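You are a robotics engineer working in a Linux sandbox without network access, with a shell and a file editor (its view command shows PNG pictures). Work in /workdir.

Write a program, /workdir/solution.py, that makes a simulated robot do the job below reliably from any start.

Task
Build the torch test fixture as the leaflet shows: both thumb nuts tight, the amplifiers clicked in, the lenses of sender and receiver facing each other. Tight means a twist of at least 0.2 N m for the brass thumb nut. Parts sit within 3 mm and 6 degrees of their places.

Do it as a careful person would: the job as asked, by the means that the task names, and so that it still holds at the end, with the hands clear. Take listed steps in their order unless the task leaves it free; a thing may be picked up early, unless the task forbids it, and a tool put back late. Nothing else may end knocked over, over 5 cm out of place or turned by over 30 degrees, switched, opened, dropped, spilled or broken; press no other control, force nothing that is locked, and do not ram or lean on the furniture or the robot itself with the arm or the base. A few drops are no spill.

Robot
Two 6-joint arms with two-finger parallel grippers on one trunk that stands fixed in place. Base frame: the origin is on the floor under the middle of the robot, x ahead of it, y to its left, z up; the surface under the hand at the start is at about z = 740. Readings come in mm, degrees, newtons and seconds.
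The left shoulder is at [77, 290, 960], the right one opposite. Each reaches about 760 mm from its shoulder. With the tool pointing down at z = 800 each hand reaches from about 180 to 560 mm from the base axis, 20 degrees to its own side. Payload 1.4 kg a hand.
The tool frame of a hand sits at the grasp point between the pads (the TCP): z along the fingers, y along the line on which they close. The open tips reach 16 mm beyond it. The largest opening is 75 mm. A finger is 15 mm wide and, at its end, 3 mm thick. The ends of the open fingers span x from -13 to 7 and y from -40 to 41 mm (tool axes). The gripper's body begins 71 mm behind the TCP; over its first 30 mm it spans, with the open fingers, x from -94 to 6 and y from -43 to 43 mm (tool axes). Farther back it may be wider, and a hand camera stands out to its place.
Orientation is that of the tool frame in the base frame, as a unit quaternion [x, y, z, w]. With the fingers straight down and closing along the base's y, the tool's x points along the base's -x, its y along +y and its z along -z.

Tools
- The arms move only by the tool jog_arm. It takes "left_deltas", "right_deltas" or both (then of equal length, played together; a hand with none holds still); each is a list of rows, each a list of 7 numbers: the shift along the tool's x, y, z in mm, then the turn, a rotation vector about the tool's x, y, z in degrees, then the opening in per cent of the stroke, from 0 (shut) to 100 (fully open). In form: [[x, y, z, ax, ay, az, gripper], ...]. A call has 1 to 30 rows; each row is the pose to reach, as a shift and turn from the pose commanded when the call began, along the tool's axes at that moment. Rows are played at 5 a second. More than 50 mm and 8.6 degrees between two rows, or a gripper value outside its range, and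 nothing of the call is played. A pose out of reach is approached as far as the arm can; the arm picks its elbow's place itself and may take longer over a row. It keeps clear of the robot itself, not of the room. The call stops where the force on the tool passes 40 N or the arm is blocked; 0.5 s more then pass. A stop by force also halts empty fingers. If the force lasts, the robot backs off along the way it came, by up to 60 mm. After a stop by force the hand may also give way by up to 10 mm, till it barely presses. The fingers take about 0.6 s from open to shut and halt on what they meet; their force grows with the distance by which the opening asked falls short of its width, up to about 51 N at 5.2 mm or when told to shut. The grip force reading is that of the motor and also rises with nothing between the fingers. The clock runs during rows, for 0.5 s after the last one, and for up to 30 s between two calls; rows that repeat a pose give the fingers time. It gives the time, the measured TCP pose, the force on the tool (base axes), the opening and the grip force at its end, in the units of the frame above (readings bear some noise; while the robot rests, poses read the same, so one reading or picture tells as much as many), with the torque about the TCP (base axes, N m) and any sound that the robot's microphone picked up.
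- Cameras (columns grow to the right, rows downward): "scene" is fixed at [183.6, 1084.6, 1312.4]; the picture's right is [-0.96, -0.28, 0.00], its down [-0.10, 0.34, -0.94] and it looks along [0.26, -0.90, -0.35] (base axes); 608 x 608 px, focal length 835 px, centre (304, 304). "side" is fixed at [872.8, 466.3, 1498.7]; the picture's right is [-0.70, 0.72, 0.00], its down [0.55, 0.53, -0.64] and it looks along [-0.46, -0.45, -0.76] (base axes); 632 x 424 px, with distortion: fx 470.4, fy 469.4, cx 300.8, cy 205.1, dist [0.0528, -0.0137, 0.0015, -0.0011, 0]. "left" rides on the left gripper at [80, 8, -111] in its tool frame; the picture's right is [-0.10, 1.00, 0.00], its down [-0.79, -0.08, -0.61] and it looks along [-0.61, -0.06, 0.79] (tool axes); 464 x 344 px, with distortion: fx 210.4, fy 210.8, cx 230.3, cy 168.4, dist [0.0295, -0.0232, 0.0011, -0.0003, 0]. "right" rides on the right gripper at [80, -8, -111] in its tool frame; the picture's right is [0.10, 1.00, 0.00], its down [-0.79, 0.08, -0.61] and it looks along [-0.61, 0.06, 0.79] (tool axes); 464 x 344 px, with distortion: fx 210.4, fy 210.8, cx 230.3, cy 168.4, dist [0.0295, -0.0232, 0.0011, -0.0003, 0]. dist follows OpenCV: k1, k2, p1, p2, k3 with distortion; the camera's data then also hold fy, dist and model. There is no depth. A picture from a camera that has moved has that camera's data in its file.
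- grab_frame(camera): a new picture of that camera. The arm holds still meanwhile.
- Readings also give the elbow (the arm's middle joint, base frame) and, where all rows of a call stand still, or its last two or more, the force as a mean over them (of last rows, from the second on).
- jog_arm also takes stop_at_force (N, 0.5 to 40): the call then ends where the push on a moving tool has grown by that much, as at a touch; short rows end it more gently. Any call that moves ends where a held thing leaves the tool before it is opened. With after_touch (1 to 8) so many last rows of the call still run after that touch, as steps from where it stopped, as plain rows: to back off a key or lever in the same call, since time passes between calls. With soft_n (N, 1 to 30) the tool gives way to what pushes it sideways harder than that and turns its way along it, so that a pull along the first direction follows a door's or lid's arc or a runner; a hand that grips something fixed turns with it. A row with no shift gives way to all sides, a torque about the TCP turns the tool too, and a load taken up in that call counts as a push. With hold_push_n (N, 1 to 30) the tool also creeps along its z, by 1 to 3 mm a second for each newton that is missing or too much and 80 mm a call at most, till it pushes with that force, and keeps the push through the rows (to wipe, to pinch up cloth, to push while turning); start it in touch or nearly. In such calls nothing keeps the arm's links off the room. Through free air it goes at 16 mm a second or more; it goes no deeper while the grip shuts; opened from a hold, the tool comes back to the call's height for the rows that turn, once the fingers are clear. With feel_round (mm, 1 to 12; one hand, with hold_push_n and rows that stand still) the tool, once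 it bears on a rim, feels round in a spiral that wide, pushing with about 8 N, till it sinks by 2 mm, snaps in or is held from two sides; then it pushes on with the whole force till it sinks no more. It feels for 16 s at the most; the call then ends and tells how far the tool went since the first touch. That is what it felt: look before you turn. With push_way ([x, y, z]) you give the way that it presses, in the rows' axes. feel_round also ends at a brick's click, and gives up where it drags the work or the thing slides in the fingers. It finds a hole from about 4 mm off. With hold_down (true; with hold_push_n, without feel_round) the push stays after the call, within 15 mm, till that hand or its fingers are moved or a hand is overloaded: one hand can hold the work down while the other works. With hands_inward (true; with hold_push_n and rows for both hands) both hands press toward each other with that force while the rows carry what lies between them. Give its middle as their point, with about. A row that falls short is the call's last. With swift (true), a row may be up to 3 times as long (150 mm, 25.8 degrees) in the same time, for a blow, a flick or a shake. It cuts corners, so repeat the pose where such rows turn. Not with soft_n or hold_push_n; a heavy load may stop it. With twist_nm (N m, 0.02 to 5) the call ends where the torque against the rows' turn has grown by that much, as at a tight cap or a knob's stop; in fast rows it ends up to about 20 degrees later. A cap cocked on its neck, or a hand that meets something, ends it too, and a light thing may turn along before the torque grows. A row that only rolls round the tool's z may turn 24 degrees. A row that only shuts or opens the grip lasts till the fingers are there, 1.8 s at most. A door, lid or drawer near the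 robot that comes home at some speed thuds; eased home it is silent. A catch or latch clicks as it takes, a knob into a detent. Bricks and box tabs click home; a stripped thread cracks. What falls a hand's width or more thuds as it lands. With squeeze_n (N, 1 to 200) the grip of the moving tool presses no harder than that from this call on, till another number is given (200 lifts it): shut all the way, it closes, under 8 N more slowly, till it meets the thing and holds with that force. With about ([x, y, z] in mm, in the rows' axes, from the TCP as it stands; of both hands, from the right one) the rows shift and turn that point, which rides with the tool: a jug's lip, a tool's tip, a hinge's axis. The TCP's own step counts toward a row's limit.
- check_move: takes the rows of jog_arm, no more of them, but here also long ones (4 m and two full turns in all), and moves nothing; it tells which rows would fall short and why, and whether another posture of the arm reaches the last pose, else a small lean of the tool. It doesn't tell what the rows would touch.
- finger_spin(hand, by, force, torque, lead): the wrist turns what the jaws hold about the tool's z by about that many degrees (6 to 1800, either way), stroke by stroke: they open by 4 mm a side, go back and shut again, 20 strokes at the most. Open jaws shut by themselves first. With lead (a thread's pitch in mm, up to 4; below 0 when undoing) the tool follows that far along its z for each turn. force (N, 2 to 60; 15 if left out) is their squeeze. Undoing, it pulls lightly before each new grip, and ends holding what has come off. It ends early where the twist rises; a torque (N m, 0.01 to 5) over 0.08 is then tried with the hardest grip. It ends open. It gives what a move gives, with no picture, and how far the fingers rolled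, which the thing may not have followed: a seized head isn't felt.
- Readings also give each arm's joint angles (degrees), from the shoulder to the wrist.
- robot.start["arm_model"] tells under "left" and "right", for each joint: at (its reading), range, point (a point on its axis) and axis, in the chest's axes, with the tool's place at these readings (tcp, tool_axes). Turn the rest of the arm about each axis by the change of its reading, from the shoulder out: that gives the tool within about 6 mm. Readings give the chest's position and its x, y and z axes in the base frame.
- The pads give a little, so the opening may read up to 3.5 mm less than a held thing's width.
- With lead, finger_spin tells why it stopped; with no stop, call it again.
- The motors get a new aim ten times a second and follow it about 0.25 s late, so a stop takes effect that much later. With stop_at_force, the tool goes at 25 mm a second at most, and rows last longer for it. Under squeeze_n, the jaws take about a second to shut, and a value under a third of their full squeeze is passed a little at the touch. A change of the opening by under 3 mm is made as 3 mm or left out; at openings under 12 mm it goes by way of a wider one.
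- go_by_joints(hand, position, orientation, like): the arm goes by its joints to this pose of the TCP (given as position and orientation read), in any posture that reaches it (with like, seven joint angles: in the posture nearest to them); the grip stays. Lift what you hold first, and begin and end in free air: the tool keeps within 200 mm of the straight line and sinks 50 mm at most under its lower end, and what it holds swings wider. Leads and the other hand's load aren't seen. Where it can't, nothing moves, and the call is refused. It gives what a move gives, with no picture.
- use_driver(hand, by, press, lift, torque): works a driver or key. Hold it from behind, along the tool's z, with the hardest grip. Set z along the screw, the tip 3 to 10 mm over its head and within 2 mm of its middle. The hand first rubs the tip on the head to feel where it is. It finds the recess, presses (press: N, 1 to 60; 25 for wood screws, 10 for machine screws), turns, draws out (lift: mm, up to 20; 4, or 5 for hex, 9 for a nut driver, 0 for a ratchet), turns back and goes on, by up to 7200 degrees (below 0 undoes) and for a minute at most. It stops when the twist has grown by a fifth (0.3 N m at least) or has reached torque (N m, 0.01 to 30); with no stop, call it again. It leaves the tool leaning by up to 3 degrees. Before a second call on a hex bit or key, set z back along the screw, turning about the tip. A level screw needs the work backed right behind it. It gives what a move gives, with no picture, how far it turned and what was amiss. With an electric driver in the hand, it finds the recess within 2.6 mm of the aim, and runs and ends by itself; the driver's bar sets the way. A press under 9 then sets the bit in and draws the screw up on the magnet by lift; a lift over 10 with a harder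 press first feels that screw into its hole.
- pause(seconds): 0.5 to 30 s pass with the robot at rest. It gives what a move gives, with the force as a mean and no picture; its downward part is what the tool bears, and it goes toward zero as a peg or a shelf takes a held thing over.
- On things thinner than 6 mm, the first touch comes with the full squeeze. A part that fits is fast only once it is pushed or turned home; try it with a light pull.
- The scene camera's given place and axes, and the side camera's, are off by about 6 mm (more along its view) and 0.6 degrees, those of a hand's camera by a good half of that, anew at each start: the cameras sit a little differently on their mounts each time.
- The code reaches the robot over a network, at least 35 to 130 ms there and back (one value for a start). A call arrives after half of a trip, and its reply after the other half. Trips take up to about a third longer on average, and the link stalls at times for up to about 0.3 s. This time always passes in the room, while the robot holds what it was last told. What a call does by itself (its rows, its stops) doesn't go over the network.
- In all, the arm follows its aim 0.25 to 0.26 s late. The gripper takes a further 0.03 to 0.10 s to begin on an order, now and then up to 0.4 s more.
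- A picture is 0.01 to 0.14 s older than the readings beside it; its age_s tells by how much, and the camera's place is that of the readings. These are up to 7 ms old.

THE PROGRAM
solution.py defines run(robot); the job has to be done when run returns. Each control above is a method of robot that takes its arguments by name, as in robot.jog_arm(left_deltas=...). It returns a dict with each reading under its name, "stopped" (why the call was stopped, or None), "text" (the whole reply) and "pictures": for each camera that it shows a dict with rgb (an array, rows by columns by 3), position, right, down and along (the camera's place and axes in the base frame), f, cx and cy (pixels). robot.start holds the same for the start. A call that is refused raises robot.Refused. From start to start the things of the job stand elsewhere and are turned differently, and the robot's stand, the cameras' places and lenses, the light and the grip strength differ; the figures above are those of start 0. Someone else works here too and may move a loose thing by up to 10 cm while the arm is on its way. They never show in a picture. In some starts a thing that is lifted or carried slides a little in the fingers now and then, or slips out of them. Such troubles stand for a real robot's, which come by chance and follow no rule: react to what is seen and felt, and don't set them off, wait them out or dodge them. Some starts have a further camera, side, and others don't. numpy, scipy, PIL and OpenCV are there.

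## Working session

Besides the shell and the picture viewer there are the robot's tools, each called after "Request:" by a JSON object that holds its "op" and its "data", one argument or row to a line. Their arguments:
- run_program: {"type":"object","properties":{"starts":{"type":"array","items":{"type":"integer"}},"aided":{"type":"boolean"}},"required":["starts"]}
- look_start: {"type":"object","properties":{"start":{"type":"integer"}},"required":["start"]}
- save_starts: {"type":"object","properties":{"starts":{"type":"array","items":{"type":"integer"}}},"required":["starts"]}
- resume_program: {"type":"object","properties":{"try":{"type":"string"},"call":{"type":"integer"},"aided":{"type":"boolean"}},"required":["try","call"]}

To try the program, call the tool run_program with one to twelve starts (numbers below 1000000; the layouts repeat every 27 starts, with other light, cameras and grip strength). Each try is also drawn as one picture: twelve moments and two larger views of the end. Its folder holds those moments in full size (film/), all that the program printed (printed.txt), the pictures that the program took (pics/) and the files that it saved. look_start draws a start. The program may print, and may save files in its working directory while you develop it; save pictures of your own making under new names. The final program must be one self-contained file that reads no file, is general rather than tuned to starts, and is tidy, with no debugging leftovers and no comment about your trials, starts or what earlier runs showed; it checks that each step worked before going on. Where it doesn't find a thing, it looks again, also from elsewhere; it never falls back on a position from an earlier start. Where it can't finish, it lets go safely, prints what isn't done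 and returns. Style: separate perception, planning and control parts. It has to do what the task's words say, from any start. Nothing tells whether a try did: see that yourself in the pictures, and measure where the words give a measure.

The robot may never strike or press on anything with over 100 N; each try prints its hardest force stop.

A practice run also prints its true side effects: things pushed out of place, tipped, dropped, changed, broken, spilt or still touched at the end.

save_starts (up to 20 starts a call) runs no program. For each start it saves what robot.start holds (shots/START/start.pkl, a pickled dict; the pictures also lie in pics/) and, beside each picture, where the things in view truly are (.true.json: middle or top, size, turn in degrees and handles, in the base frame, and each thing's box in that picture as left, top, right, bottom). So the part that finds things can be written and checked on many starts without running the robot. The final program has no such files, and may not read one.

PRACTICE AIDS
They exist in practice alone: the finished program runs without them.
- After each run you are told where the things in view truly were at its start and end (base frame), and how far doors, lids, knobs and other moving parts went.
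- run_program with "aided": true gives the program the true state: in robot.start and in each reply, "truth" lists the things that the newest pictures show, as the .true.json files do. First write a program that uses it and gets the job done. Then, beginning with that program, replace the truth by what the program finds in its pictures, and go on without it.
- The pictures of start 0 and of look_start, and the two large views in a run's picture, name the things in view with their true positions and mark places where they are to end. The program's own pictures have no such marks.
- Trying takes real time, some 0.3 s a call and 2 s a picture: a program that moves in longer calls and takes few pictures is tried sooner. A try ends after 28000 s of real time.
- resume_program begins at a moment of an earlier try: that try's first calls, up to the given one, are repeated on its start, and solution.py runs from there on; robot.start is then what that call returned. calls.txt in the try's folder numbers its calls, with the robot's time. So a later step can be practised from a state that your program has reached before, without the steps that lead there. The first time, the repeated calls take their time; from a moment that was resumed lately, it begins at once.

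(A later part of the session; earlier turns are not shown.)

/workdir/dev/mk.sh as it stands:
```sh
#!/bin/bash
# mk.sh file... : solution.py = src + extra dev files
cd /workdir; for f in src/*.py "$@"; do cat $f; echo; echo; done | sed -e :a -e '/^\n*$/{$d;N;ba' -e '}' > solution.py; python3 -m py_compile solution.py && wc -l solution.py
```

```bash
cd /workdir && sed -n 1,420p src/j_skills.py
```

```text
# ----------------------------------------------------------------------------
# Control: picking, placing, fitting and fastening
# ----------------------------------------------------------------------------
PECKS = ([(0.0, 0.0)] * 2 + [1.7 * about(2, angle)[:2, 0] for angle in (0, 180, 90, 270)]
         + [3.0 * about(2, angle)[:2, 0] for angle in (45, 225, 135, 315)])
SEAT_PLAY = 0.7
THREAD_LENGTH, THREAD_PITCH = 6.0, 1.0
Stroke = collections.namedtuple("Stroke", "squeeze sweep pace twist")  # N, degrees at most, degrees a row, N m
RUNNING, SEATING = Stroke(22, 360, 7, None), Stroke(40, 360, 7, 0.27)
PROVING, FINAL = Stroke(FULL_SQUEEZE, 50, 3, 0.27), Stroke(FULL_SQUEEZE, 20, 2, 0.45)
TIGHTENING = (SEATING, PROVING, FINAL)


def is_near(kind, a, b, shift, angle):
    offset, turned = kind.offset(a, b)
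    return np.linalg.norm(offset) < shift and turned < angle


def pinched(tool, planned, place):
    """How a part sits in the hand once the pads have centred and squared it; planned is the tool pose aimed at."""
    aimed, in_hand = inverse(tool) @ planned @ pose(PAD_CENTRE), inverse(tool) @ place
    return pose(aimed[:3, 3] * (1, 0, 1), swing(aimed[:3, 1], EY)) @ pose(-aimed[:3, 3]) @ in_hand


class Hands:
    """The things that a hand does to a part. Each checks its outcome and raises Trouble if that is amiss."""

    def __init__(self, workplace):
        self.place, self.bench, self.eyes, self.arms = workplace, workplace.bench, workplace.eyes, workplace.arms

    def hover_over(self, part, seat):
        """Brings a hand over a part, ready for the grasp that suits the part as it is seen from there."""
        confirmed = False
        for _ in range(4):
            if part.lead < CLEAR_LEAD:
                self.place.study(part, 3)
            pick, planned = plan_pick(self.arms, self.bench, part, seat), part.pose
            if pick is None:
                self.place.confirm(part)
                raise Trouble(f"no hand can get hold of the {part.kind.name}")
            arm, opening = pick.arm, pick.opening
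            self.place.travel(arm, plan_hover(arm, pick.tool, self.place.scene(arm), opening), opening)
            views = self.eyes.look_round(arm)
            sighting = self.eyes.sight(part, [views[0].taken_as_exact()] + views[1:])
            if sighting and sighting.belief > part.bar and not self.bench.hides(part, views[0].eye):
                part.accept(sighting)
                part.lead = max(part.lead, CLEAR_LEAD * (len(part.views) > 5))
            elif not confirmed:
                confirmed = self.place.confirm(part)
                if not confirmed:
                    raise Trouble(f"the {part.kind.name} is not where it was")
                continue
            if is_near(part.kind, planned, part.pose, 5, 9):
                tools = part.pose @ part.kind.symmetries @ inverse(planned) @ pick.tool
                return replace(pick, tool=min(tools, key=lambda t: np.linalg.norm(twist_between(t, pick.tool))))
        raise Trouble(f"the {part.kind.name} looks different each time")

    @staticmethod
    def close_in(arm, tool):
        """Takes the open fingers from above a tool pose down to it."""
        out = way_out(tool)
        height = (arm.tool[2, 3] - tool[2, 3]) / out[2]
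        if height > 36:
            arm.reach(shifted(tool, 28 * out), PAD_CENTRE, 12)
        arm.trim(shifted(tool, (arm.tool[2, 3] - tool[2, 3]) / out[2] * out), PAD_CENTRE, tolerance=2.0, tries=2)
        for _ in range(3):
            arm.reach(tool, PAD_CENTRE)
            error = arm.error(tool, PAD_CENTRE)[:3] @ tool[:3, :3]
            if np.all(np.abs(error) < (2.0, 3.0, 1.8)):
                break
        arm.relax()
        if np.any(np.abs(error) > (5, 6.5, 5)):
            arm.mishaps.append(arm.posture_for(tool))
            raise Trouble("the fingers do not get down to the part")

    def pick(self, part, seat):
        """Takes up a part, and returns the arm that holds it."""
        part.misses += 1
        pick = self.hover_over(part, seat)
        arm = pick.arm
        self.close_in(arm, pick.tool)
        tool = arm.tool
        arm.set_grip(0)
        part.views, part.seat, part.fastened = [], None, False
        if not pick.width - 4 < arm.opening < pick.width + 2.5:
            part.lead = 0
            arm.mishaps.append(arm.q)
            raise Trouble(f"the fingers did not close on the {part.kind.name} as they should")
        squared = nudged(part.pose, np.r_[np.zeros(5), pick.skew])
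        arm.held, arm.in_hand, arm.load = part, pinched(tool, pick.tool, squared), part.kind.weight
        self.place.withdraw(arm)
        self.check_hold(arm, [self.eyes.look(arm.hand)])
        part.misses = 0
        return arm

    def check_hold(self, arm, views):
        if arm.opening < 5:
            raise Trouble(f"the {arm.held.kind.name} has slipped out of the hand")
        in_hand = self.eyes.sight_held(arm, views)
        if in_hand is not None:
            arm.in_hand, arm.held.pose = in_hand, arm.tool @ in_hand

    def carry(self, arm, home, height):
        """Takes the held part to above a pose and looks; False if it has shifted so far that it needs a new plan."""
        in_hand, base = arm.in_hand, self.bench.base
        tool = shifted(home, height * EZ) @ inverse(in_hand)
        self.place.travel(arm, plan_hover(arm, tool, self.place.scene(arm), least=12))
        self.check_hold(arm, self.eyes.look_round(arm))
        return is_near(arm.held.kind, in_hand, arm.in_hand, 4, 6) and is_near(PLATE, base, self.bench.base, 4, 2)

    def deliver(self, arm, seat):
        """Takes the held part to its seat, or to a rest on the mat from which it can be taken up better."""
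        for _ in range(4):
            plan, goal = plan_place(self.arms, self.bench, arm, seat), self.bench.goal(seat)
            if plan is None:
                break
            home, is_seat = plan
            if self.carry(arm, home, seat.travel if is_seat else 0):
                return self.fit(arm, seat, inverse(goal) @ home) if is_seat else self.set_down(arm, home)
        self.put_aside(arm)

    def put_aside(self, arm):
        home = plan_rest(self.bench, arm)
        if home is None:
            raise Trouble(f"there is no room to put the {arm.held.kind.name} down")
        self.carry(arm, home, 0)
        self.set_down(arm, home)

    def set_down(self, arm, home):
        part, point = arm.held, arm.in_hand[:3, 3]
        tool = home @ inverse(arm.in_hand)
        self.stand_off(arm, tool, point)
        for _ in range(3):
            arm.rise(arm.error(tool, point)[2] - 1.5, point, 2)
            if arm.error(tool, point)[2] > -0.8:
                break
        self.release(arm, pose(np.r_[part.position[:2], home[2, 3]], home[:3, :3]))
        sighting = self.eyes.sight(part, self.eyes.look_round(arm))
        if sighting and sighting.belief > FAIR_BELIEF:
            part.accept(sighting)
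        elif not self.place.confirm(part):
            raise Trouble(f"the {part.kind.name} did not stay where it was put down")

    def release(self, arm, place):
        """Opens the fingers as far as there is room, leaving the part at a pose, and withdraws."""
        part, openings = arm.held, np.minimum(arm.opening + np.array([14.0, 11, 8.5, 6.5]), FULL_OPENING)
        gaps = ball_gaps(arm.hand, np.array([arm.tool] * 4), openings, self.bench.shape(part))[:, FINGERS].min(1)
        arm.let_go(openings[np.argmax(gaps > min(gaps.max() - 0.5, 1.5))])
        part.pose = place
        self.place.withdraw(arm)

    def fit(self, arm, seat, symmetry):
        """Works the held part into its seat, lets go, and checks that it sits there."""
        part = arm.held
        for count, offset in enumerate(PECKS):
            if count and count % 2 == 0:
                self.place.withdraw(arm)
                views = self.eyes.look_round(arm)
                self.check_hold(arm, views)
                if not self.is_host_in_place(seat, views):
                    break
            home = self.bench.goal(seat) @ symmetry
            mouth = apply(arm.in_hand @ inverse(home), home[:3, 3] + part.kind.bottom * EZ)
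            entry = shifted(home @ inverse(arm.in_hand), (*offset, seat.travel))
            if self.peck(arm, seat, entry, mouth) and self.sink(arm, seat, entry, mouth):
                self.release(arm, shifted(home, THREAD_LENGTH * (part.kind is NUT) * EZ))
                return self.check_seat(part, seat, self.eyes.look_round(arm))
            arm.relax()
            arm.glide(arm.line((arm.error(entry, mouth)[2] + 5) * EZ, mouth, 99)[-1:], 6)
        part.lead = 0
        arm.mishaps.append(arm.q)
        self.place.withdraw(arm)
        self.put_aside(arm)
        raise Trouble(f"the {part.kind.name} does not go in")

    def is_host_in_place(self, seat, views):
        host = self.bench.occupant(seat.host)
        if host is None or host.kind is PLATE:
            return True
        sighting = self.eyes.sight(host, views)
        is_seen = bool(sighting) and sighting.belief > LEAST_BELIEF - 0.2
        return is_seen and is_near(host.kind, host.pose, sighting.fit.pose, 6, 8)

    @staticmethod
    def stand_off(arm, tool, point):
        """Brings the hand to where the shoulder alone can lower it to a tool pose; returns the slope of that way."""
        slope = arm.calibration.jacobian(arm.q, apply(tool, point))[:3, 1]
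        slope /= slope[2]
        above = shifted(tool, (STAND_OFF + tilt_of(tool) / 9 + arm.load) * slope)
        for _ in range(3):
            arm.reach(above, point, 6)
            error = arm.error(above, point)
            if abs(error[2]) < 2.2 and np.linalg.norm(error[:2]) < 5:
                break
        return slope

    def peck(self, arm, seat, entry, mouth):
        """Sets a part's mouth on its seat's and rubs it round there; whether it has sunk in."""
        slope = self.stand_off(arm, entry, mouth)
        arm.trim(shifted(entry, -arm.error(entry, mouth)[2] * slope), mouth, span=75 * (arm.held.kind is PLATE))
        error = arm.error(entry, mouth)
        if np.linalg.norm((error[:3] - error[2] * slope)) > 2.5:
            return False
        arm.rise(error[2] - 2, mouth, 2)
        for force in (2.5, 4.5):
            arm.work_down(np.tile(arm.q, (12, 1)), force, mouth, np.linspace(1.5, 3.5, 12))
            error = arm.error(entry, mouth)
            if not 0.7 < error[2] <= 2.2:
                break
        return error[2] > 2.2 and np.linalg.norm(error[:2]) < seat.stray

    @staticmethod
    def sink(arm, seat, entry, mouth):
        """Eases a part that has entered its seat down to the bottom; whether it has got far enough to be let go."""
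        travel = seat.travel - THREAD_LENGTH * (seat.kind is NUT)
        for force in (3, 4, 6, 8):
            depth = arm.error(entry, mouth)[2]
            way = arm.line(-max(travel - depth, 0.5) * EZ, mouth, 2.5)
            arm.work_down(np.r_[way, np.tile(way[-1], (5, 1))], force, mouth, 1.8)
            gained, depth = arm.error(entry, mouth)[2] - depth, arm.error(entry, mouth)[2]
            if depth > travel - 1.5 or gained < 0.5 and force > 3:
                break
        if depth < min(travel - 2.5, max(0.5 * travel, 6)) or np.linalg.norm(arm.error(entry, mouth)[:2]) > seat.stray:
            return False
        if seat.kind is AMPLIFIER:
            return Hands.click_in(arm, mouth)
        return seat.kind is not NUT or depth < travel + 4  # a nut that meets no thread is upside down

    @staticmethod
    def click_in(arm, mouth):
        """Lets an amplifier find its feet in its slot, grips it anew and presses until it is heard to click."""
        arm.relax()
        arm.heard = ""
        arm.set_grip(arm.opening + 8)
        arm.set_grip(0)
        for force in (9, 13, 17, 21, 25):
            arm.work_down(np.tile(arm.q, (6, 1)), force, mouth, 1.0)
            arm.held.fastened = "snap" in arm.heard or "click" in arm.heard
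            if arm.held.fastened:
                break
        return arm.held.fastened

    def check_seat(self, part, seat, views):
        """Gives a part its seat if it is seen there, from a second side if need be."""
        def is_seated():
            shift, angle = part.kind.offset(self.bench.goal(seat), part.pose)
            height = THREAD_LENGTH * (part.kind is NUT and not part.fastened)
            return np.linalg.norm(shift[:2]) < 3.5 and -3.5 < shift[2] < height + 2.8 and angle < 5.5

        part.seat, part.views, expected = seat, [], part.pose
        sighting = self.eyes.sight(part, views)
        if sighting and sighting.belief > LEAST_BELIEF:
            part.accept(sighting)
        if not (sighting and sighting.belief > LEAST_BELIEF and is_seated()):
            part.pose = expected
            if not self.place.study(part, 3):
                part.lose()
            if part.lost or not is_seated():
                part.seat, part.fastened = None, False
                raise Trouble(f"the {part.kind.name} does not sit in its place")
        goal = self.bench.goal(seat)[:3, 3]
        play = np.clip(0.6 * (part.position - goal)[:2], -SEAT_PLAY, SEAT_PLAY)
        part.pose, part.views = pose(np.r_[goal[:2] + play, expected[2, 3]], expected[:3, :3]), []

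    def tighten(self, nut):
        """Runs a nut down its stud in strokes, until it has twice in a row resisted, and then pulls it up firmly.

        The twist that ends a stroke includes the wrist's own friction, so it is well above that asked for."""
        seat, turned, stalls = nut.seat, 0.0, 0
        while not nut.fastened:
            if turned > 360 * (THREAD_LENGTH / THREAD_PITCH + 4):
                raise Trouble("the thumb nut does not come tight")
            stroke, position = plan_stroke(self.arms, self.bench, nut), nut.position
            if stroke is None:
                raise Trouble("no hand can turn the thumb nut")
            arm, grasp, sweep = stroke
            opening, angle = NUT.widths[0] + FINGER_ROOM, 0.0
            self.place.travel(arm, plan_hover(arm, shifted(grasp, position), self.place.scene(arm), opening), opening)
            self.eyes.look_round(arm)
            self.close_in(arm, shifted(grasp, nut.position))
            for count in range(int(np.ceil(1250 / sweep))):
                if count:
                    self.swing_back(arm, shifted(grasp, nut.position), nut.position, angle)
                thread_left = nut.position[2] - self.bench.goal(seat)[2, 3]
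                manner = TIGHTENING[stalls] if stalls or thread_left < THREAD_PITCH * (0.6 + sweep / 360) else RUNNING
                angle, resists = self.stroke(arm, nut, sweep, manner)
                nut.pose = shifted(nut.pose, -min(THREAD_PITCH * angle / 360, thread_left) * EZ)
                nut.fastened, turned, stalls = manner is FINAL, turned + angle, (stalls + 1) * resists
                if nut.fastened:
                    break
            self.place.withdraw(arm)
            self.check_seat(nut, seat, self.eyes.look_round(arm))

    @staticmethod
    def stroke(arm, nut, sweep, manner):
        """Grips a nut and turns it once; returns the angle, and whether the nut stopped the hand."""
        opening, sweep = arm.grip, min(sweep, manner.sweep)
        arm.set_grip(0, manner.squeeze)
        if not NUT.widths[0] - 4 < arm.opening < NUT.widths[0] + 2.5:
            raise Trouble("the fingers did not close on the thumb nut as they should")
        start, resists = arm.tool, False
        try:
            arm.follow(arm.circle(start, nut.position, -sweep * easing(sweep / manner.pace)),
                       extra=arm.bearing(arm.q, 0.8, PAD_CENTRE), **{"twist_nm": manner.twist} if manner.twist else {})
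        except Stopped as stop:
            resists = manner is not RUNNING and ("torque" in str(stop) or "left the tool" in str(stop))
            if not resists:
                raise
        angle = (30 - twist_between(start, arm.tool)[5]) % 360 - 30
        arm.let_go(opening)
        return angle, resists

    @staticmethod
    def swing_back(arm, tool, centre, angle):
        """Takes the open fingers back round a nut, by an angle, to the tool pose at which a stroke begins."""
        arm.follow(arm.circle(tool, centre, angle * (easing(abs(angle) / 7.5) - 1)))
        for _ in range(2):
            if np.any(np.abs(arm.error(tool, PAD_CENTRE)[:3] @ tool[:3, :3]) > (2.5, 3.0, 2.5)):
                arm.reach(tool, PAD_CENTRE)
```

```bash
cd /workdir && cat src/k_job.py
```

```text
# ----------------------------------------------------------------------------
# The job: the leaflet's steps in their order
# ----------------------------------------------------------------------------
ATTEMPTS = 16
SETBACKS = (Trouble, ValueError, cv2.error)  # a fit to a poor view can fail in its arithmetic


class Job:
    def __init__(self, robot):
        self.place, self.seats = Workplace(robot), leaflet_steps()
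        self.bench, self.arms, self.hands = self.place.bench, self.place.arms, Hands(self.place)
        self.early_picks = []

    def is_done(self, seat):
        part = self.bench.occupant(seat)
        return bool(part) and (part.fastened or seat.kind not in (NUT, AMPLIFIER))

    def choose(self, seat):
        """The loose part that is easiest to get to a seat."""
        def cost(part):
            pick = plan_pick(self.arms, self.bench, part, seat)
            in_the_way = np.linalg.norm((part.position - self.bench.goal(seat)[:3, 3])[:2]) < 25
            return (pick.cost if pick else 50) - 100 * in_the_way

        for part in self.bench.loose():
            if part.kind is seat.kind and part.misses >= 3:
                self.place.look_for_another(part)
        loose = [part for part in self.bench.parts if part.kind is seat.kind and not part.seat]
        found = [part for part in loose if not part.lost or self.place.find(part)]
        if not found:
            raise Trouble(f"the {seat.kind.name} is nowhere to be seen")
        return found[0] if len(found) == 1 else min(found, key=cost)

    def move_aside(self, part):
        seat = next(seat for seat in self.seats if seat.kind is part.kind and not self.bench.occupant(seat))
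        self.hands.put_aside(self.hands.pick(part, seat))

    def work_on(self, seat):
        """Does the next thing that a seat needs."""
        arm = next((arm for arm in self.arms if arm.held), None)
        if arm:
            return self.hands.deliver(arm, seat) if arm.held.kind is seat.kind else self.hands.put_aside(arm)
        if self.early_picks:
            return self.move_aside(self.early_picks.pop())
        if self.bench.occupant(seat):
            return self.hands.tighten(self.bench.occupant(seat))
        part = self.choose(seat)
        neighbour = plan_clearing(self.arms, self.bench, part)
        return self.move_aside(neighbour) if neighbour else self.hands.deliver(self.hands.pick(part, seat), seat)

    def recover(self):
        """Gets the hands clear after trouble, and notes a part that has left the hand."""
        for arm in self.arms:
            part = arm.held
            if part and arm.opening < 5:
                part.lose()
            if arm.grip == 0 and (not part or part.lost):
                arm.let_go(min(max(arm.opening + FINGER_ROOM, 30), FULL_OPENING))
        self.place.back_off()

    def check_host(self, seat):
        """Makes sure that the post or holder which is to carry a part still stands in its place."""
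        host = self.bench.occupant(seat.host)
        if host and host.kind is not PLATE and not any(arm.held for arm in self.arms):
            self.hands.check_seat(host, seat.host, [])

    def inspect(self):
        """Looks over the parts on top of the finished fixture; one that has left its place reopens its step."""
        hosts = [seat.host for seat in self.seats]
        views = [view for middle in ((0, 50, 800), (0, -100, 815))
                 for view in self.place.views_of(apply(self.bench.base, middle), 200, 1)]
        for seat in self.seats:
            if seat not in hosts and seat.kind not in (BUFFER, NUT):
                self.hands.check_seat(self.bench.occupant(seat), seat, views)

    def build(self):
        attempts, troubled = collections.Counter(), False
        self.early_picks = plan_early_picks(self.arms, self.bench, self.seats)
        while True:
            seat = next((seat for seat in self.seats if not self.is_done(seat)), None)
            attempts[seat] += 1
            if attempts[seat] > ATTEMPTS:
                raise Trouble(f"the {seat.kind.name} could not be fitted" if seat else "the last look does not succeed")
            try:
                if troubled:
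                    self.recover()
                if seat is None:
                    return self.inspect()
                if troubled:
                    self.check_host(seat)
                troubled = False
                self.work_on(seat)
            except SETBACKS as trouble:
                print("Trying again:", trouble)
                troubled = True

    def finish(self):
        """Leaves nothing in the hands and the hands clear."""
        self.recover()
        for arm in self.arms:
            if arm.held:
                self.hands.put_aside(arm)
        for arm in sorted(self.arms, key=self.place.is_parked):
            self.place.park(arm)


def run(robot):
    job = Job(robot)
    try:
        job.place.set_up()
        job.build()
    except SETBACKS as trouble:
        print("Stopping:", trouble)
    try:
        job.finish()
    except SETBACKS as trouble:
        print("Could not clear away:", trouble)
    missing = [seat.kind.name for seat in job.seats if not job.is_done(seat)]
    print("Not done: " + ", ".join(missing) if missing else "The fixture is built.")
```

```bash
cd /workdir && cat dev/cfgn.py; ls runs | tail -14; for d in runs/036*; do echo $d; grep -h -i -n "stroke\|probe" $d/log.txt 2>/dev/null | tail -0; done; ls runs/036* | head -40
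```

```text
MAXTROUBLE,MAXT,SEATS,SKIP_AFTER,CASES=14,4200,None,8,True
def nut_yaw(arm,nut):
    for cam in (arm.hand,'scene'):
        G.truth=[]; G.spy.grab_frame(camera=cam)
        T=[t for t in G.truth if t['name']==NUT.name and np.linalg.norm(np.array(t['centre'])-G.F-nut.position)<10]
        if T: return T[0]['yaw']
_stroke=Hands.stroke
def stroke(arm,nut,sweep,manner):
    last=manner is FINAL
    y0=nut_yaw(arm,nut) if last else None
    opening=arm.grip
    r=_stroke(arm,nut,sweep,manner)
    if last: log('   YAW before',y0,'after',nut_yaw(arm,nut),'hand turned',r[0],'stall',r[1])
    if last:
        try:
            arm.take_aim(); arm.relax()
            def ramp(grip):
                start=arm.tool; out=[]
                for a in (0,2,3,4,5,6,8) if grip else (3,5):
                    q=arm.circle(start,nut.position,np.array([-float(a)]))[0]
                    arm.play([q-DROOP]*2); arm.send('pause',seconds=0.5)
                    out.append(f'{a}:{-arm.moment[2]:.2f}/{-twist_between(start,arm.tool)[5]:.1f}/{nut_yaw(arm,nut) if grip else ""}')
                    if abs(arm.moment[2])>0.62: break
                return ' '.join(out)
            arm.set_grip(0,FULL_SQUEEZE); log('   PROBE op',arm.opening,'tilt',round(tilt_of(arm.tool)),ramp(True))
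            arm.let_go(opening); log('   then',nut_yaw(arm,nut)); log('   FREE',ramp(False))
        except Stopped as e:
            log('   probe stopped',str(e)[:60]); arm.let_go(opening)
    return r
Hands.stroke=staticmethod(stroke)
035_start258
035_start259
036_start270
036_start272
036_start273
036_start278
036_start279
036_start281
036_start282
036_start287
036_start288
036_start292
036_start293
036_start294
runs/036_start270
runs/036_start272
runs/036_start273
runs/036_start278
runs/036_start279
runs/036_start281
runs/036_start282
runs/036_start287
runs/036_start288
runs/036_start292
runs/036_start293
runs/036_start294
runs/036_start270:
calls.txt
case_001_survey.pkl
case_002_sight_gaug.pkl
case_003_sight_gaug.pkl
case_004_sight_gaug.pkl
case_005_sight_post.pkl
case_006_sight_buff.pkl
case_007_held_buff.pkl
case_008_held_buff.pkl
case_009_sight_buff.pkl
case_010_sight_buff.pkl
case_011_sight_buff.pkl
case_012_sight_buff.pkl
case_013_sight_buff.pkl
case_014_sight_buff.pkl
case_015_sight_buff.pkl
case_016_held_buff.pkl
case_017_held_buff.pkl
case_018_sight_buff.pkl
case_019_sight_buff.pkl
case_020_held_buff.pkl
case_021_held_buff.pkl
case_022_sight_buff.pkl
case_023_sight_buff.pkl
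case_024_held_buff.pkl
case_025_held_buff.pkl
case_026_sight_buff.pkl
case_027_sight_plat.pkl
case_028_held_plat.pkl
case_029_held_plat.pkl
case_030_sight_plat.pkl
case_031_sight_nut.pkl
case_032_held_nut.pkl
case_033_held_nut.pkl
case_034_sight_nut.pkl
case_035_sight_nut.pkl
case_036_sight_nut.pkl
case_037_sight_nut.pkl
case_038_held_nut.pkl
```

```bash
cd /workdir && for d in runs/036*; do echo $d; grep -h -a "YAW before\|PROBE\|FREE" $d/log.txt $d/printed.txt 2>/dev/null | cut -c1-220; done
```

```text
runs/036_start270
   YAW before 63 after 56 hand turned 19.52 stall False
   PROBE op 24.8 tilt 35 0:-0.01/0.0/56.0 2:-0.28/0.4/56.0 3:-0.30/0.8/56.0 4:-0.30/1.8/55.0 5:-0.32/2.9/55.0 6:-0.28/4.0/55.0 8:-0.29/6.2/55.0
   FREE 3:-0.11/2.6/ 5:-0.09/4.4/
   YAW before 97 after 91 hand turned 16.05 stall True
   PROBE op 24.2 tilt 30 0:-0.00/-0.0/91.0 2:-0.25/0.2/91.0 3:-0.37/0.5/91.0 4:-0.43/1.2/90.0 5:-0.44/1.9/90.0 6:-0.47/2.8/89.0 8:-0.58/4.4/88.0
   FREE 3:-0.12/2.2/ 5:-0.10/4.2/
runs/036_start272
   YAW before -145 after -152 hand turned 17.63 stall True
   PROBE op 24.2 tilt 15 0:-0.04/-0.0/-152.0 2:-0.25/0.2/-152.0 3:-0.33/0.6/-152.0 4:-0.41/1.2/-153.0 5:-0.42/1.9/-153.0 6:-0.49/2.7/-154.0 8:-0.58/4.3/-155.0
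   FREE 3:-0.06/2.4/ 5:-0.07/4.2/
   YAW before 34 after 29 hand turned 18.03 stall False
   PROBE op 24.2 tilt 10 0:-0.03/0.0/29.0 2:-0.22/0.3/29.0 3:-0.33/0.6/28.0 4:-0.44/1.2/28.0 5:-0.45/1.8/27.0 6:-0.50/2.7/27.0 8:-0.58/4.4/26.0
   FREE 3:-0.11/2.1/ 5:-0.04/4.3/
runs/036_start273
   YAW before 156 after 153 hand turned 4.65 stall True
   PROBE op 24.5 tilt 15 0:-0.02/0.0/152.0 2:-0.26/0.3/152.0 3:-0.31/0.6/152.0 4:-0.45/1.3/151.0 5:-0.53/2.0/151.0 6:-0.53/2.9/150.0 8:-0.53/4.9/149.0
   FREE 3:-0.06/2.6/ 5:-0.06/4.5/
   YAW before 178 after 170 hand turned 14.14 stall True
   PROBE op 24.5 tilt 25 0:-0.10/-0.1/170.0 2:-0.30/0.2/169.0 3:-0.34/0.5/169.0 4:-0.48/1.2/169.0 5:-0.47/1.9/168.0 6:-0.55/2.9/167.0 8:-0.58/4.8/167.0
   FREE 3:-0.10/2.4/ 5:-0.12/4.2/
runs/036_start278
   YAW before 71 after 71 hand turned 19.39 stall False
   PROBE op 24 tilt 10 0:0.01/-0.0/71.0 2:-0.24/0.2/71.0 3:-0.30/0.6/70.0 4:-0.40/1.5/70.0 5:-0.44/2.3/70.0 6:-0.43/3.0/69.0 8:-0.53/4.6/68.0
   FREE 3:-0.06/2.2/ 5:-0.04/4.1/
   YAW before -162 after -167 hand turned 5.1 stall True
   PROBE op 24.2 tilt 30 0:-0.02/-0.0/-167.0 2:-0.34/0.3/-167.0 3:-0.41/0.7/-168.0 4:-0.41/1.4/-168.0 5:-0.49/2.2/-169.0 6:-0.45/3.2/-169.0 8:-0.50/4.8/-170.0
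   FREE 3:-0.07/2.3/ 5:-0.10/4.4/
runs/036_start279
   YAW before -75 after -77 hand turned 18.89 stall False
   PROBE op 24.1 tilt 5 0:-0.03/-0.0/-77.0 2:-0.22/0.2/-77.0 3:-0.30/0.5/-77.0 4:-0.43/1.1/-78.0 5:-0.43/1.8/-78.0 6:-0.43/2.5/-79.0 8:-0.59/4.0/-80.0
   FREE 3:-0.12/2.1/ 5:-0.06/4.0/
   YAW before 124 after 119 hand turned 19.11 stall False
   PROBE op 24.1 tilt 31 0:-0.04/0.0/119.0 2:-0.31/0.3/119.0 3:-0.34/0.6/119.0 4:-0.38/1.3/118.0 5:-0.43/2.0/118.0 6:-0.46/3.1/117.0 8:-0.55/4.6/116.0
   FREE 3:-0.06/2.3/ 5:-0.17/4.2/
runs/036_start281
   YAW before 90 after 88 hand turned 5.75 stall True
   PROBE op 24.4 tilt 1 0:-0.08/-0.0/88.0 2:-0.27/0.4/88.0 3:-0.32/0.7/88.0 4:-0.34/1.1/88.0 5:-0.41/1.7/87.0 6:-0.48/2.6/86.0 8:-0.62/3.9/85.0
   FREE 3:-0.08/2.0/ 5:-0.09/4.1/
   YAW before -9 after -13 hand turned 19.47 stall False
   PROBE op 24.6 tilt 15 0:0.02/-0.0/-12.0 2:-0.28/0.5/-13.0 3:-0.25/1.2/-13.0 4:-0.24/2.2/-13.0 5:-0.25/3.6/-13.0 6:-0.24/4.3/-13.0 8:-0.28/5.7/-13.0
   FREE 3:-0.09/2.2/ 5:-0.10/4.0/
runs/036_start282
   YAW before -169 after -177 hand turned 17.05 stall True
   PROBE op 24.3 tilt 25 0:-0.12/-0.0/-177.0 2:-0.33/0.2/-177.0 3:-0.38/0.6/-178.0 4:-0.47/1.3/-178.0 5:-0.56/1.9/-179.0 6:-0.60/2.8/-180.0 8:-0.67/4.4/180.0
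   FREE 3:-0.12/2.3/ 5:-0.10/4.1/
   YAW before 30 after 23 hand turned 8.73 stall True
   PROBE op 24.3 tilt 45 0:0.04/0.0/23.0 2:-0.34/0.2/23.0 3:-0.38/0.7/22.0 4:-0.40/1.2/22.0 5:-0.45/1.8/22.0 6:-0.52/2.7/21.0 8:-0.58/4.6/19.0
   FREE 3:-0.11/2.4/ 5:-0.09/4.4/
runs/036_start287
   YAW before -133 after -139 hand turned 18.16 stall True
   PROBE op 24.5 tilt 30 0:-0.00/0.0/-139.0 2:-0.26/0.3/-139.0 3:-0.29/0.8/-140.0 4:-0.38/1.3/-140.0 5:-0.38/2.3/-141.0 6:-0.39/3.0/-141.0 8:-0.50/5.0/-142.0
   FREE 3:-0.07/2.3/ 5:-0.07/4.3/
   YAW before -178 after -180 hand turned 1.63 stall True
   PROBE op 24.2 tilt 35 0:-0.07/-0.0/-180.0 2:-0.27/0.4/-180.0 3:-0.36/1.1/180.0 4:-0.38/1.7/179.0 5:-0.39/2.2/178.0 6:-0.46/3.5/178.0 8:-0.49/5.1/176.0
   FREE 3:-0.11/2.2/ 5:-0.12/4.5/
runs/036_start288
   YAW before -63 after -65 hand turned 7.13 stall True
   PROBE op 24.2 tilt 20 0:-0.04/0.0/-65.0 2:-0.31/0.3/-65.0 3:-0.33/0.9/-66.0 4:-0.41/1.4/-66.0 5:-0.50/2.3/-67.0 6:-0.45/3.3/-68.0 8:-0.58/4.7/-69.0
   FREE 3:-0.04/2.3/ 5:-0.08/4.3/
   YAW before 129 after 125 hand turned 11.21 stall True
   PROBE op 24.2 tilt 41 0:-0.07/-0.0/125.0 2:-0.33/0.3/125.0 3:-0.32/0.9/124.0 4:-0.43/1.6/124.0 5:-0.42/2.4/123.0 6:-0.44/3.3/122.0 8:-0.46/4.8/122.0
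   FREE 3:-0.10/2.4/ 5:-0.11/4.4/
runs/036_start292
   YAW before -93 after -96 hand turned 8.7 stall True
   PROBE op 24.4 tilt 1 0:-0.04/-0.0/-96.0 2:-0.25/0.3/-96.0 3:-0.31/0.5/-96.0 4:-0.41/1.0/-97.0 5:-0.43/1.6/-97.0 6:-0.49/2.2/-98.0 8:-0.61/3.8/-99.0
   FREE 3:-0.11/2.0/ 5:-0.10/4.0/
   YAW before 169 after 167 hand turned 14.13 stall True
   PROBE op 24.1 tilt 20 0:-0.06/0.0/167.0 2:-0.21/0.3/167.0 3:-0.36/0.7/166.0 4:-0.45/1.3/166.0 5:-0.45/2.1/165.0 6:-0.49/2.9/164.0 8:-0.61/4.7/163.0
   FREE 3:-0.09/2.2/ 5:-0.08/4.4/
runs/036_start293
   YAW before 90 after 88 hand turned 19.21 stall False
   PROBE op 24.1 tilt 31 0:-0.01/0.0/88.0 2:-0.25/0.2/88.0 3:-0.35/0.6/87.0 4:-0.41/1.4/87.0 5:-0.48/2.2/86.0 6:-0.49/3.1/85.0 8:-0.50/4.8/84.0
   FREE 3:-0.09/2.3/ 5:-0.07/4.2/
   YAW before -163 after -167 hand turned 19.46 stall False
   PROBE op 24.1 tilt 41 0:-0.05/0.0/-167.0 2:-0.23/0.2/-167.0 3:-0.30/0.5/-167.0 4:-0.40/1.3/-168.0 5:-0.39/2.2/-169.0 6:-0.44/3.3/-169.0 8:-0.49/4.8/-170.0
   FREE 3:-0.11/2.5/ 5:-0.07/4.4/
runs/036_start294
   YAW before 128 after 125 hand turned 20.21 stall False
   PROBE op 24.4 tilt 0 0:0.03/-0.0/125.0 2:-0.18/0.4/125.0 3:-0.18/1.4/125.0 4:-0.19/2.2/125.0 5:-0.19/2.8/125.0 6:-0.24/3.8/125.0 8:-0.28/5.2/124.0
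   FREE 3:-0.05/2.2/ 5:-0.11/3.9/
   YAW before -174 after 179 hand turned 18.47 stall False
   PROBE op 24.2 tilt 5 0:-0.03/-0.0/179.0 2:-0.26/0.2/179.0 3:-0.34/0.6/178.0 4:-0.40/1.3/178.0 5:-0.43/1.9/177.0 6:-0.48/2.7/176.0 8:-0.52/4.1/176.0
   FREE 3:-0.05/2.3/ 5:-0.10/4.1/
```

```bash
cd /workdir && sed -i 's/Stroke(FULL_SQUEEZE, 20, 2, 0.45)/Stroke(FULL_SQUEEZE, 34, 2, 0.45)/' src/j_skills.py && grep -n "PROVING, FINAL" src/j_skills.py && dev/mk.sh && awk 'length>120' solution.py | wc -l && grep -n -i "truth\|debug\|pickle\|open(\|trial\|print(" solution.py; grep -n "def plan_stroke" -A42 solution.py; cp -r src bak/src_2200; cp solution.py bak/solution_2200.py
```

```text
10:PROVING, FINAL = Stroke(FULL_SQUEEZE, 50, 3, 0.27), Stroke(FULL_SQUEEZE, 34, 2, 0.45)
11:TIGHTENING = (SEATING, PROVING, FINAL)
2763 solution.py
0
2738:                print("Trying again:", trouble)
2757:        print("Stopping:", trouble)
2761:        print("Could not clear away:", trouble)
2763:    print("Not done: " + ", ".join(missing) if missing else "The fixture is built.")
1814:def plan_stroke(arms, bench, nut):
1815-    """The arm, its first pose about the nut's middle, and the sweep of the longest easy stroke clockwise."""
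1816-    planner, best = GraspPlanner(arms, bench, nut), (0, None)
1817-    spot = planner.spot(pose(nut.position))
1818-    planner.check(spot)
1819-    for arm, costs in zip(arms, spot.costs):
1820-        for length in range(2, 14):
1821-            stretches = np.mean([np.roll(costs, k, 0) for k in range(length + 1)], 0)
1822-            first = np.unravel_index(np.argmin(stretches), stretches.shape)
1823-            merit = np.log(length) + 3 - stretches[first]
1824-            if merit > best[0]:
1825-                grasp = shifted(planner.tools(spot.pose)[first], -nut.position)
1826-                best = merit, (arm, grasp, length * 360 / len(NUT.symmetries))
1827-    return best[1]
1828-
1829-
1830-def easing(steps):
1831-    """Shares of a way, one a row, that speed up and slow down smoothly and take about so many rows at top speed."""
1832-    count = int(steps) + 2
1833-    speed = np.minimum(np.minimum(np.arange(count) + 0.5, count - np.arange(count) - 0.7), 1.5)
1834-    return np.cumsum(speed) / speed.sum()
1835-
1836-
1837-def eased(start, end, step):
1838-    """Postures from start to end, one a row; step is the top speed in mm."""
1839-    tools = tool_at(np.linspace(start, end, 5))
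1840-    twists = twist_between(tools[:-1], tools[1:])
1841-    length = max(np.linalg.norm(twists[:, :3], axis=1).sum(), 5.5 * np.linalg.norm(twists[:, 3:], axis=1).sum())
1842-    return start + np.outer(easing(length / step), end - start)
1843-
1844-
1845-def way_room(arm, postures, scene, opening=None):
1846-    """The least room between the scene and the hand, with what it holds, at each posture."""
1847-    tools = arm.calibration.tool(postures, 0)
1848-    room = np.min([ball_gaps(arm.hand, tools, np.full(len(tools), opening or arm.opening), scene, 32.0).min(1),
1849-                   motor_room(arm.calibration.stand, tools, scene),
1850-                   1.5 * body_room(arm.hand, postures, opening or arm.opening)], 0)
1851-    if arm.held:
1852-        room = np.minimum(room, scene.distance(apply(tools @ arm.in_hand, arm.held.kind.skin)).min(1))
1853-    return room
1854-
1855-
1856-def plan_hover(arm, tool, scene, opening=None, least=20):
```

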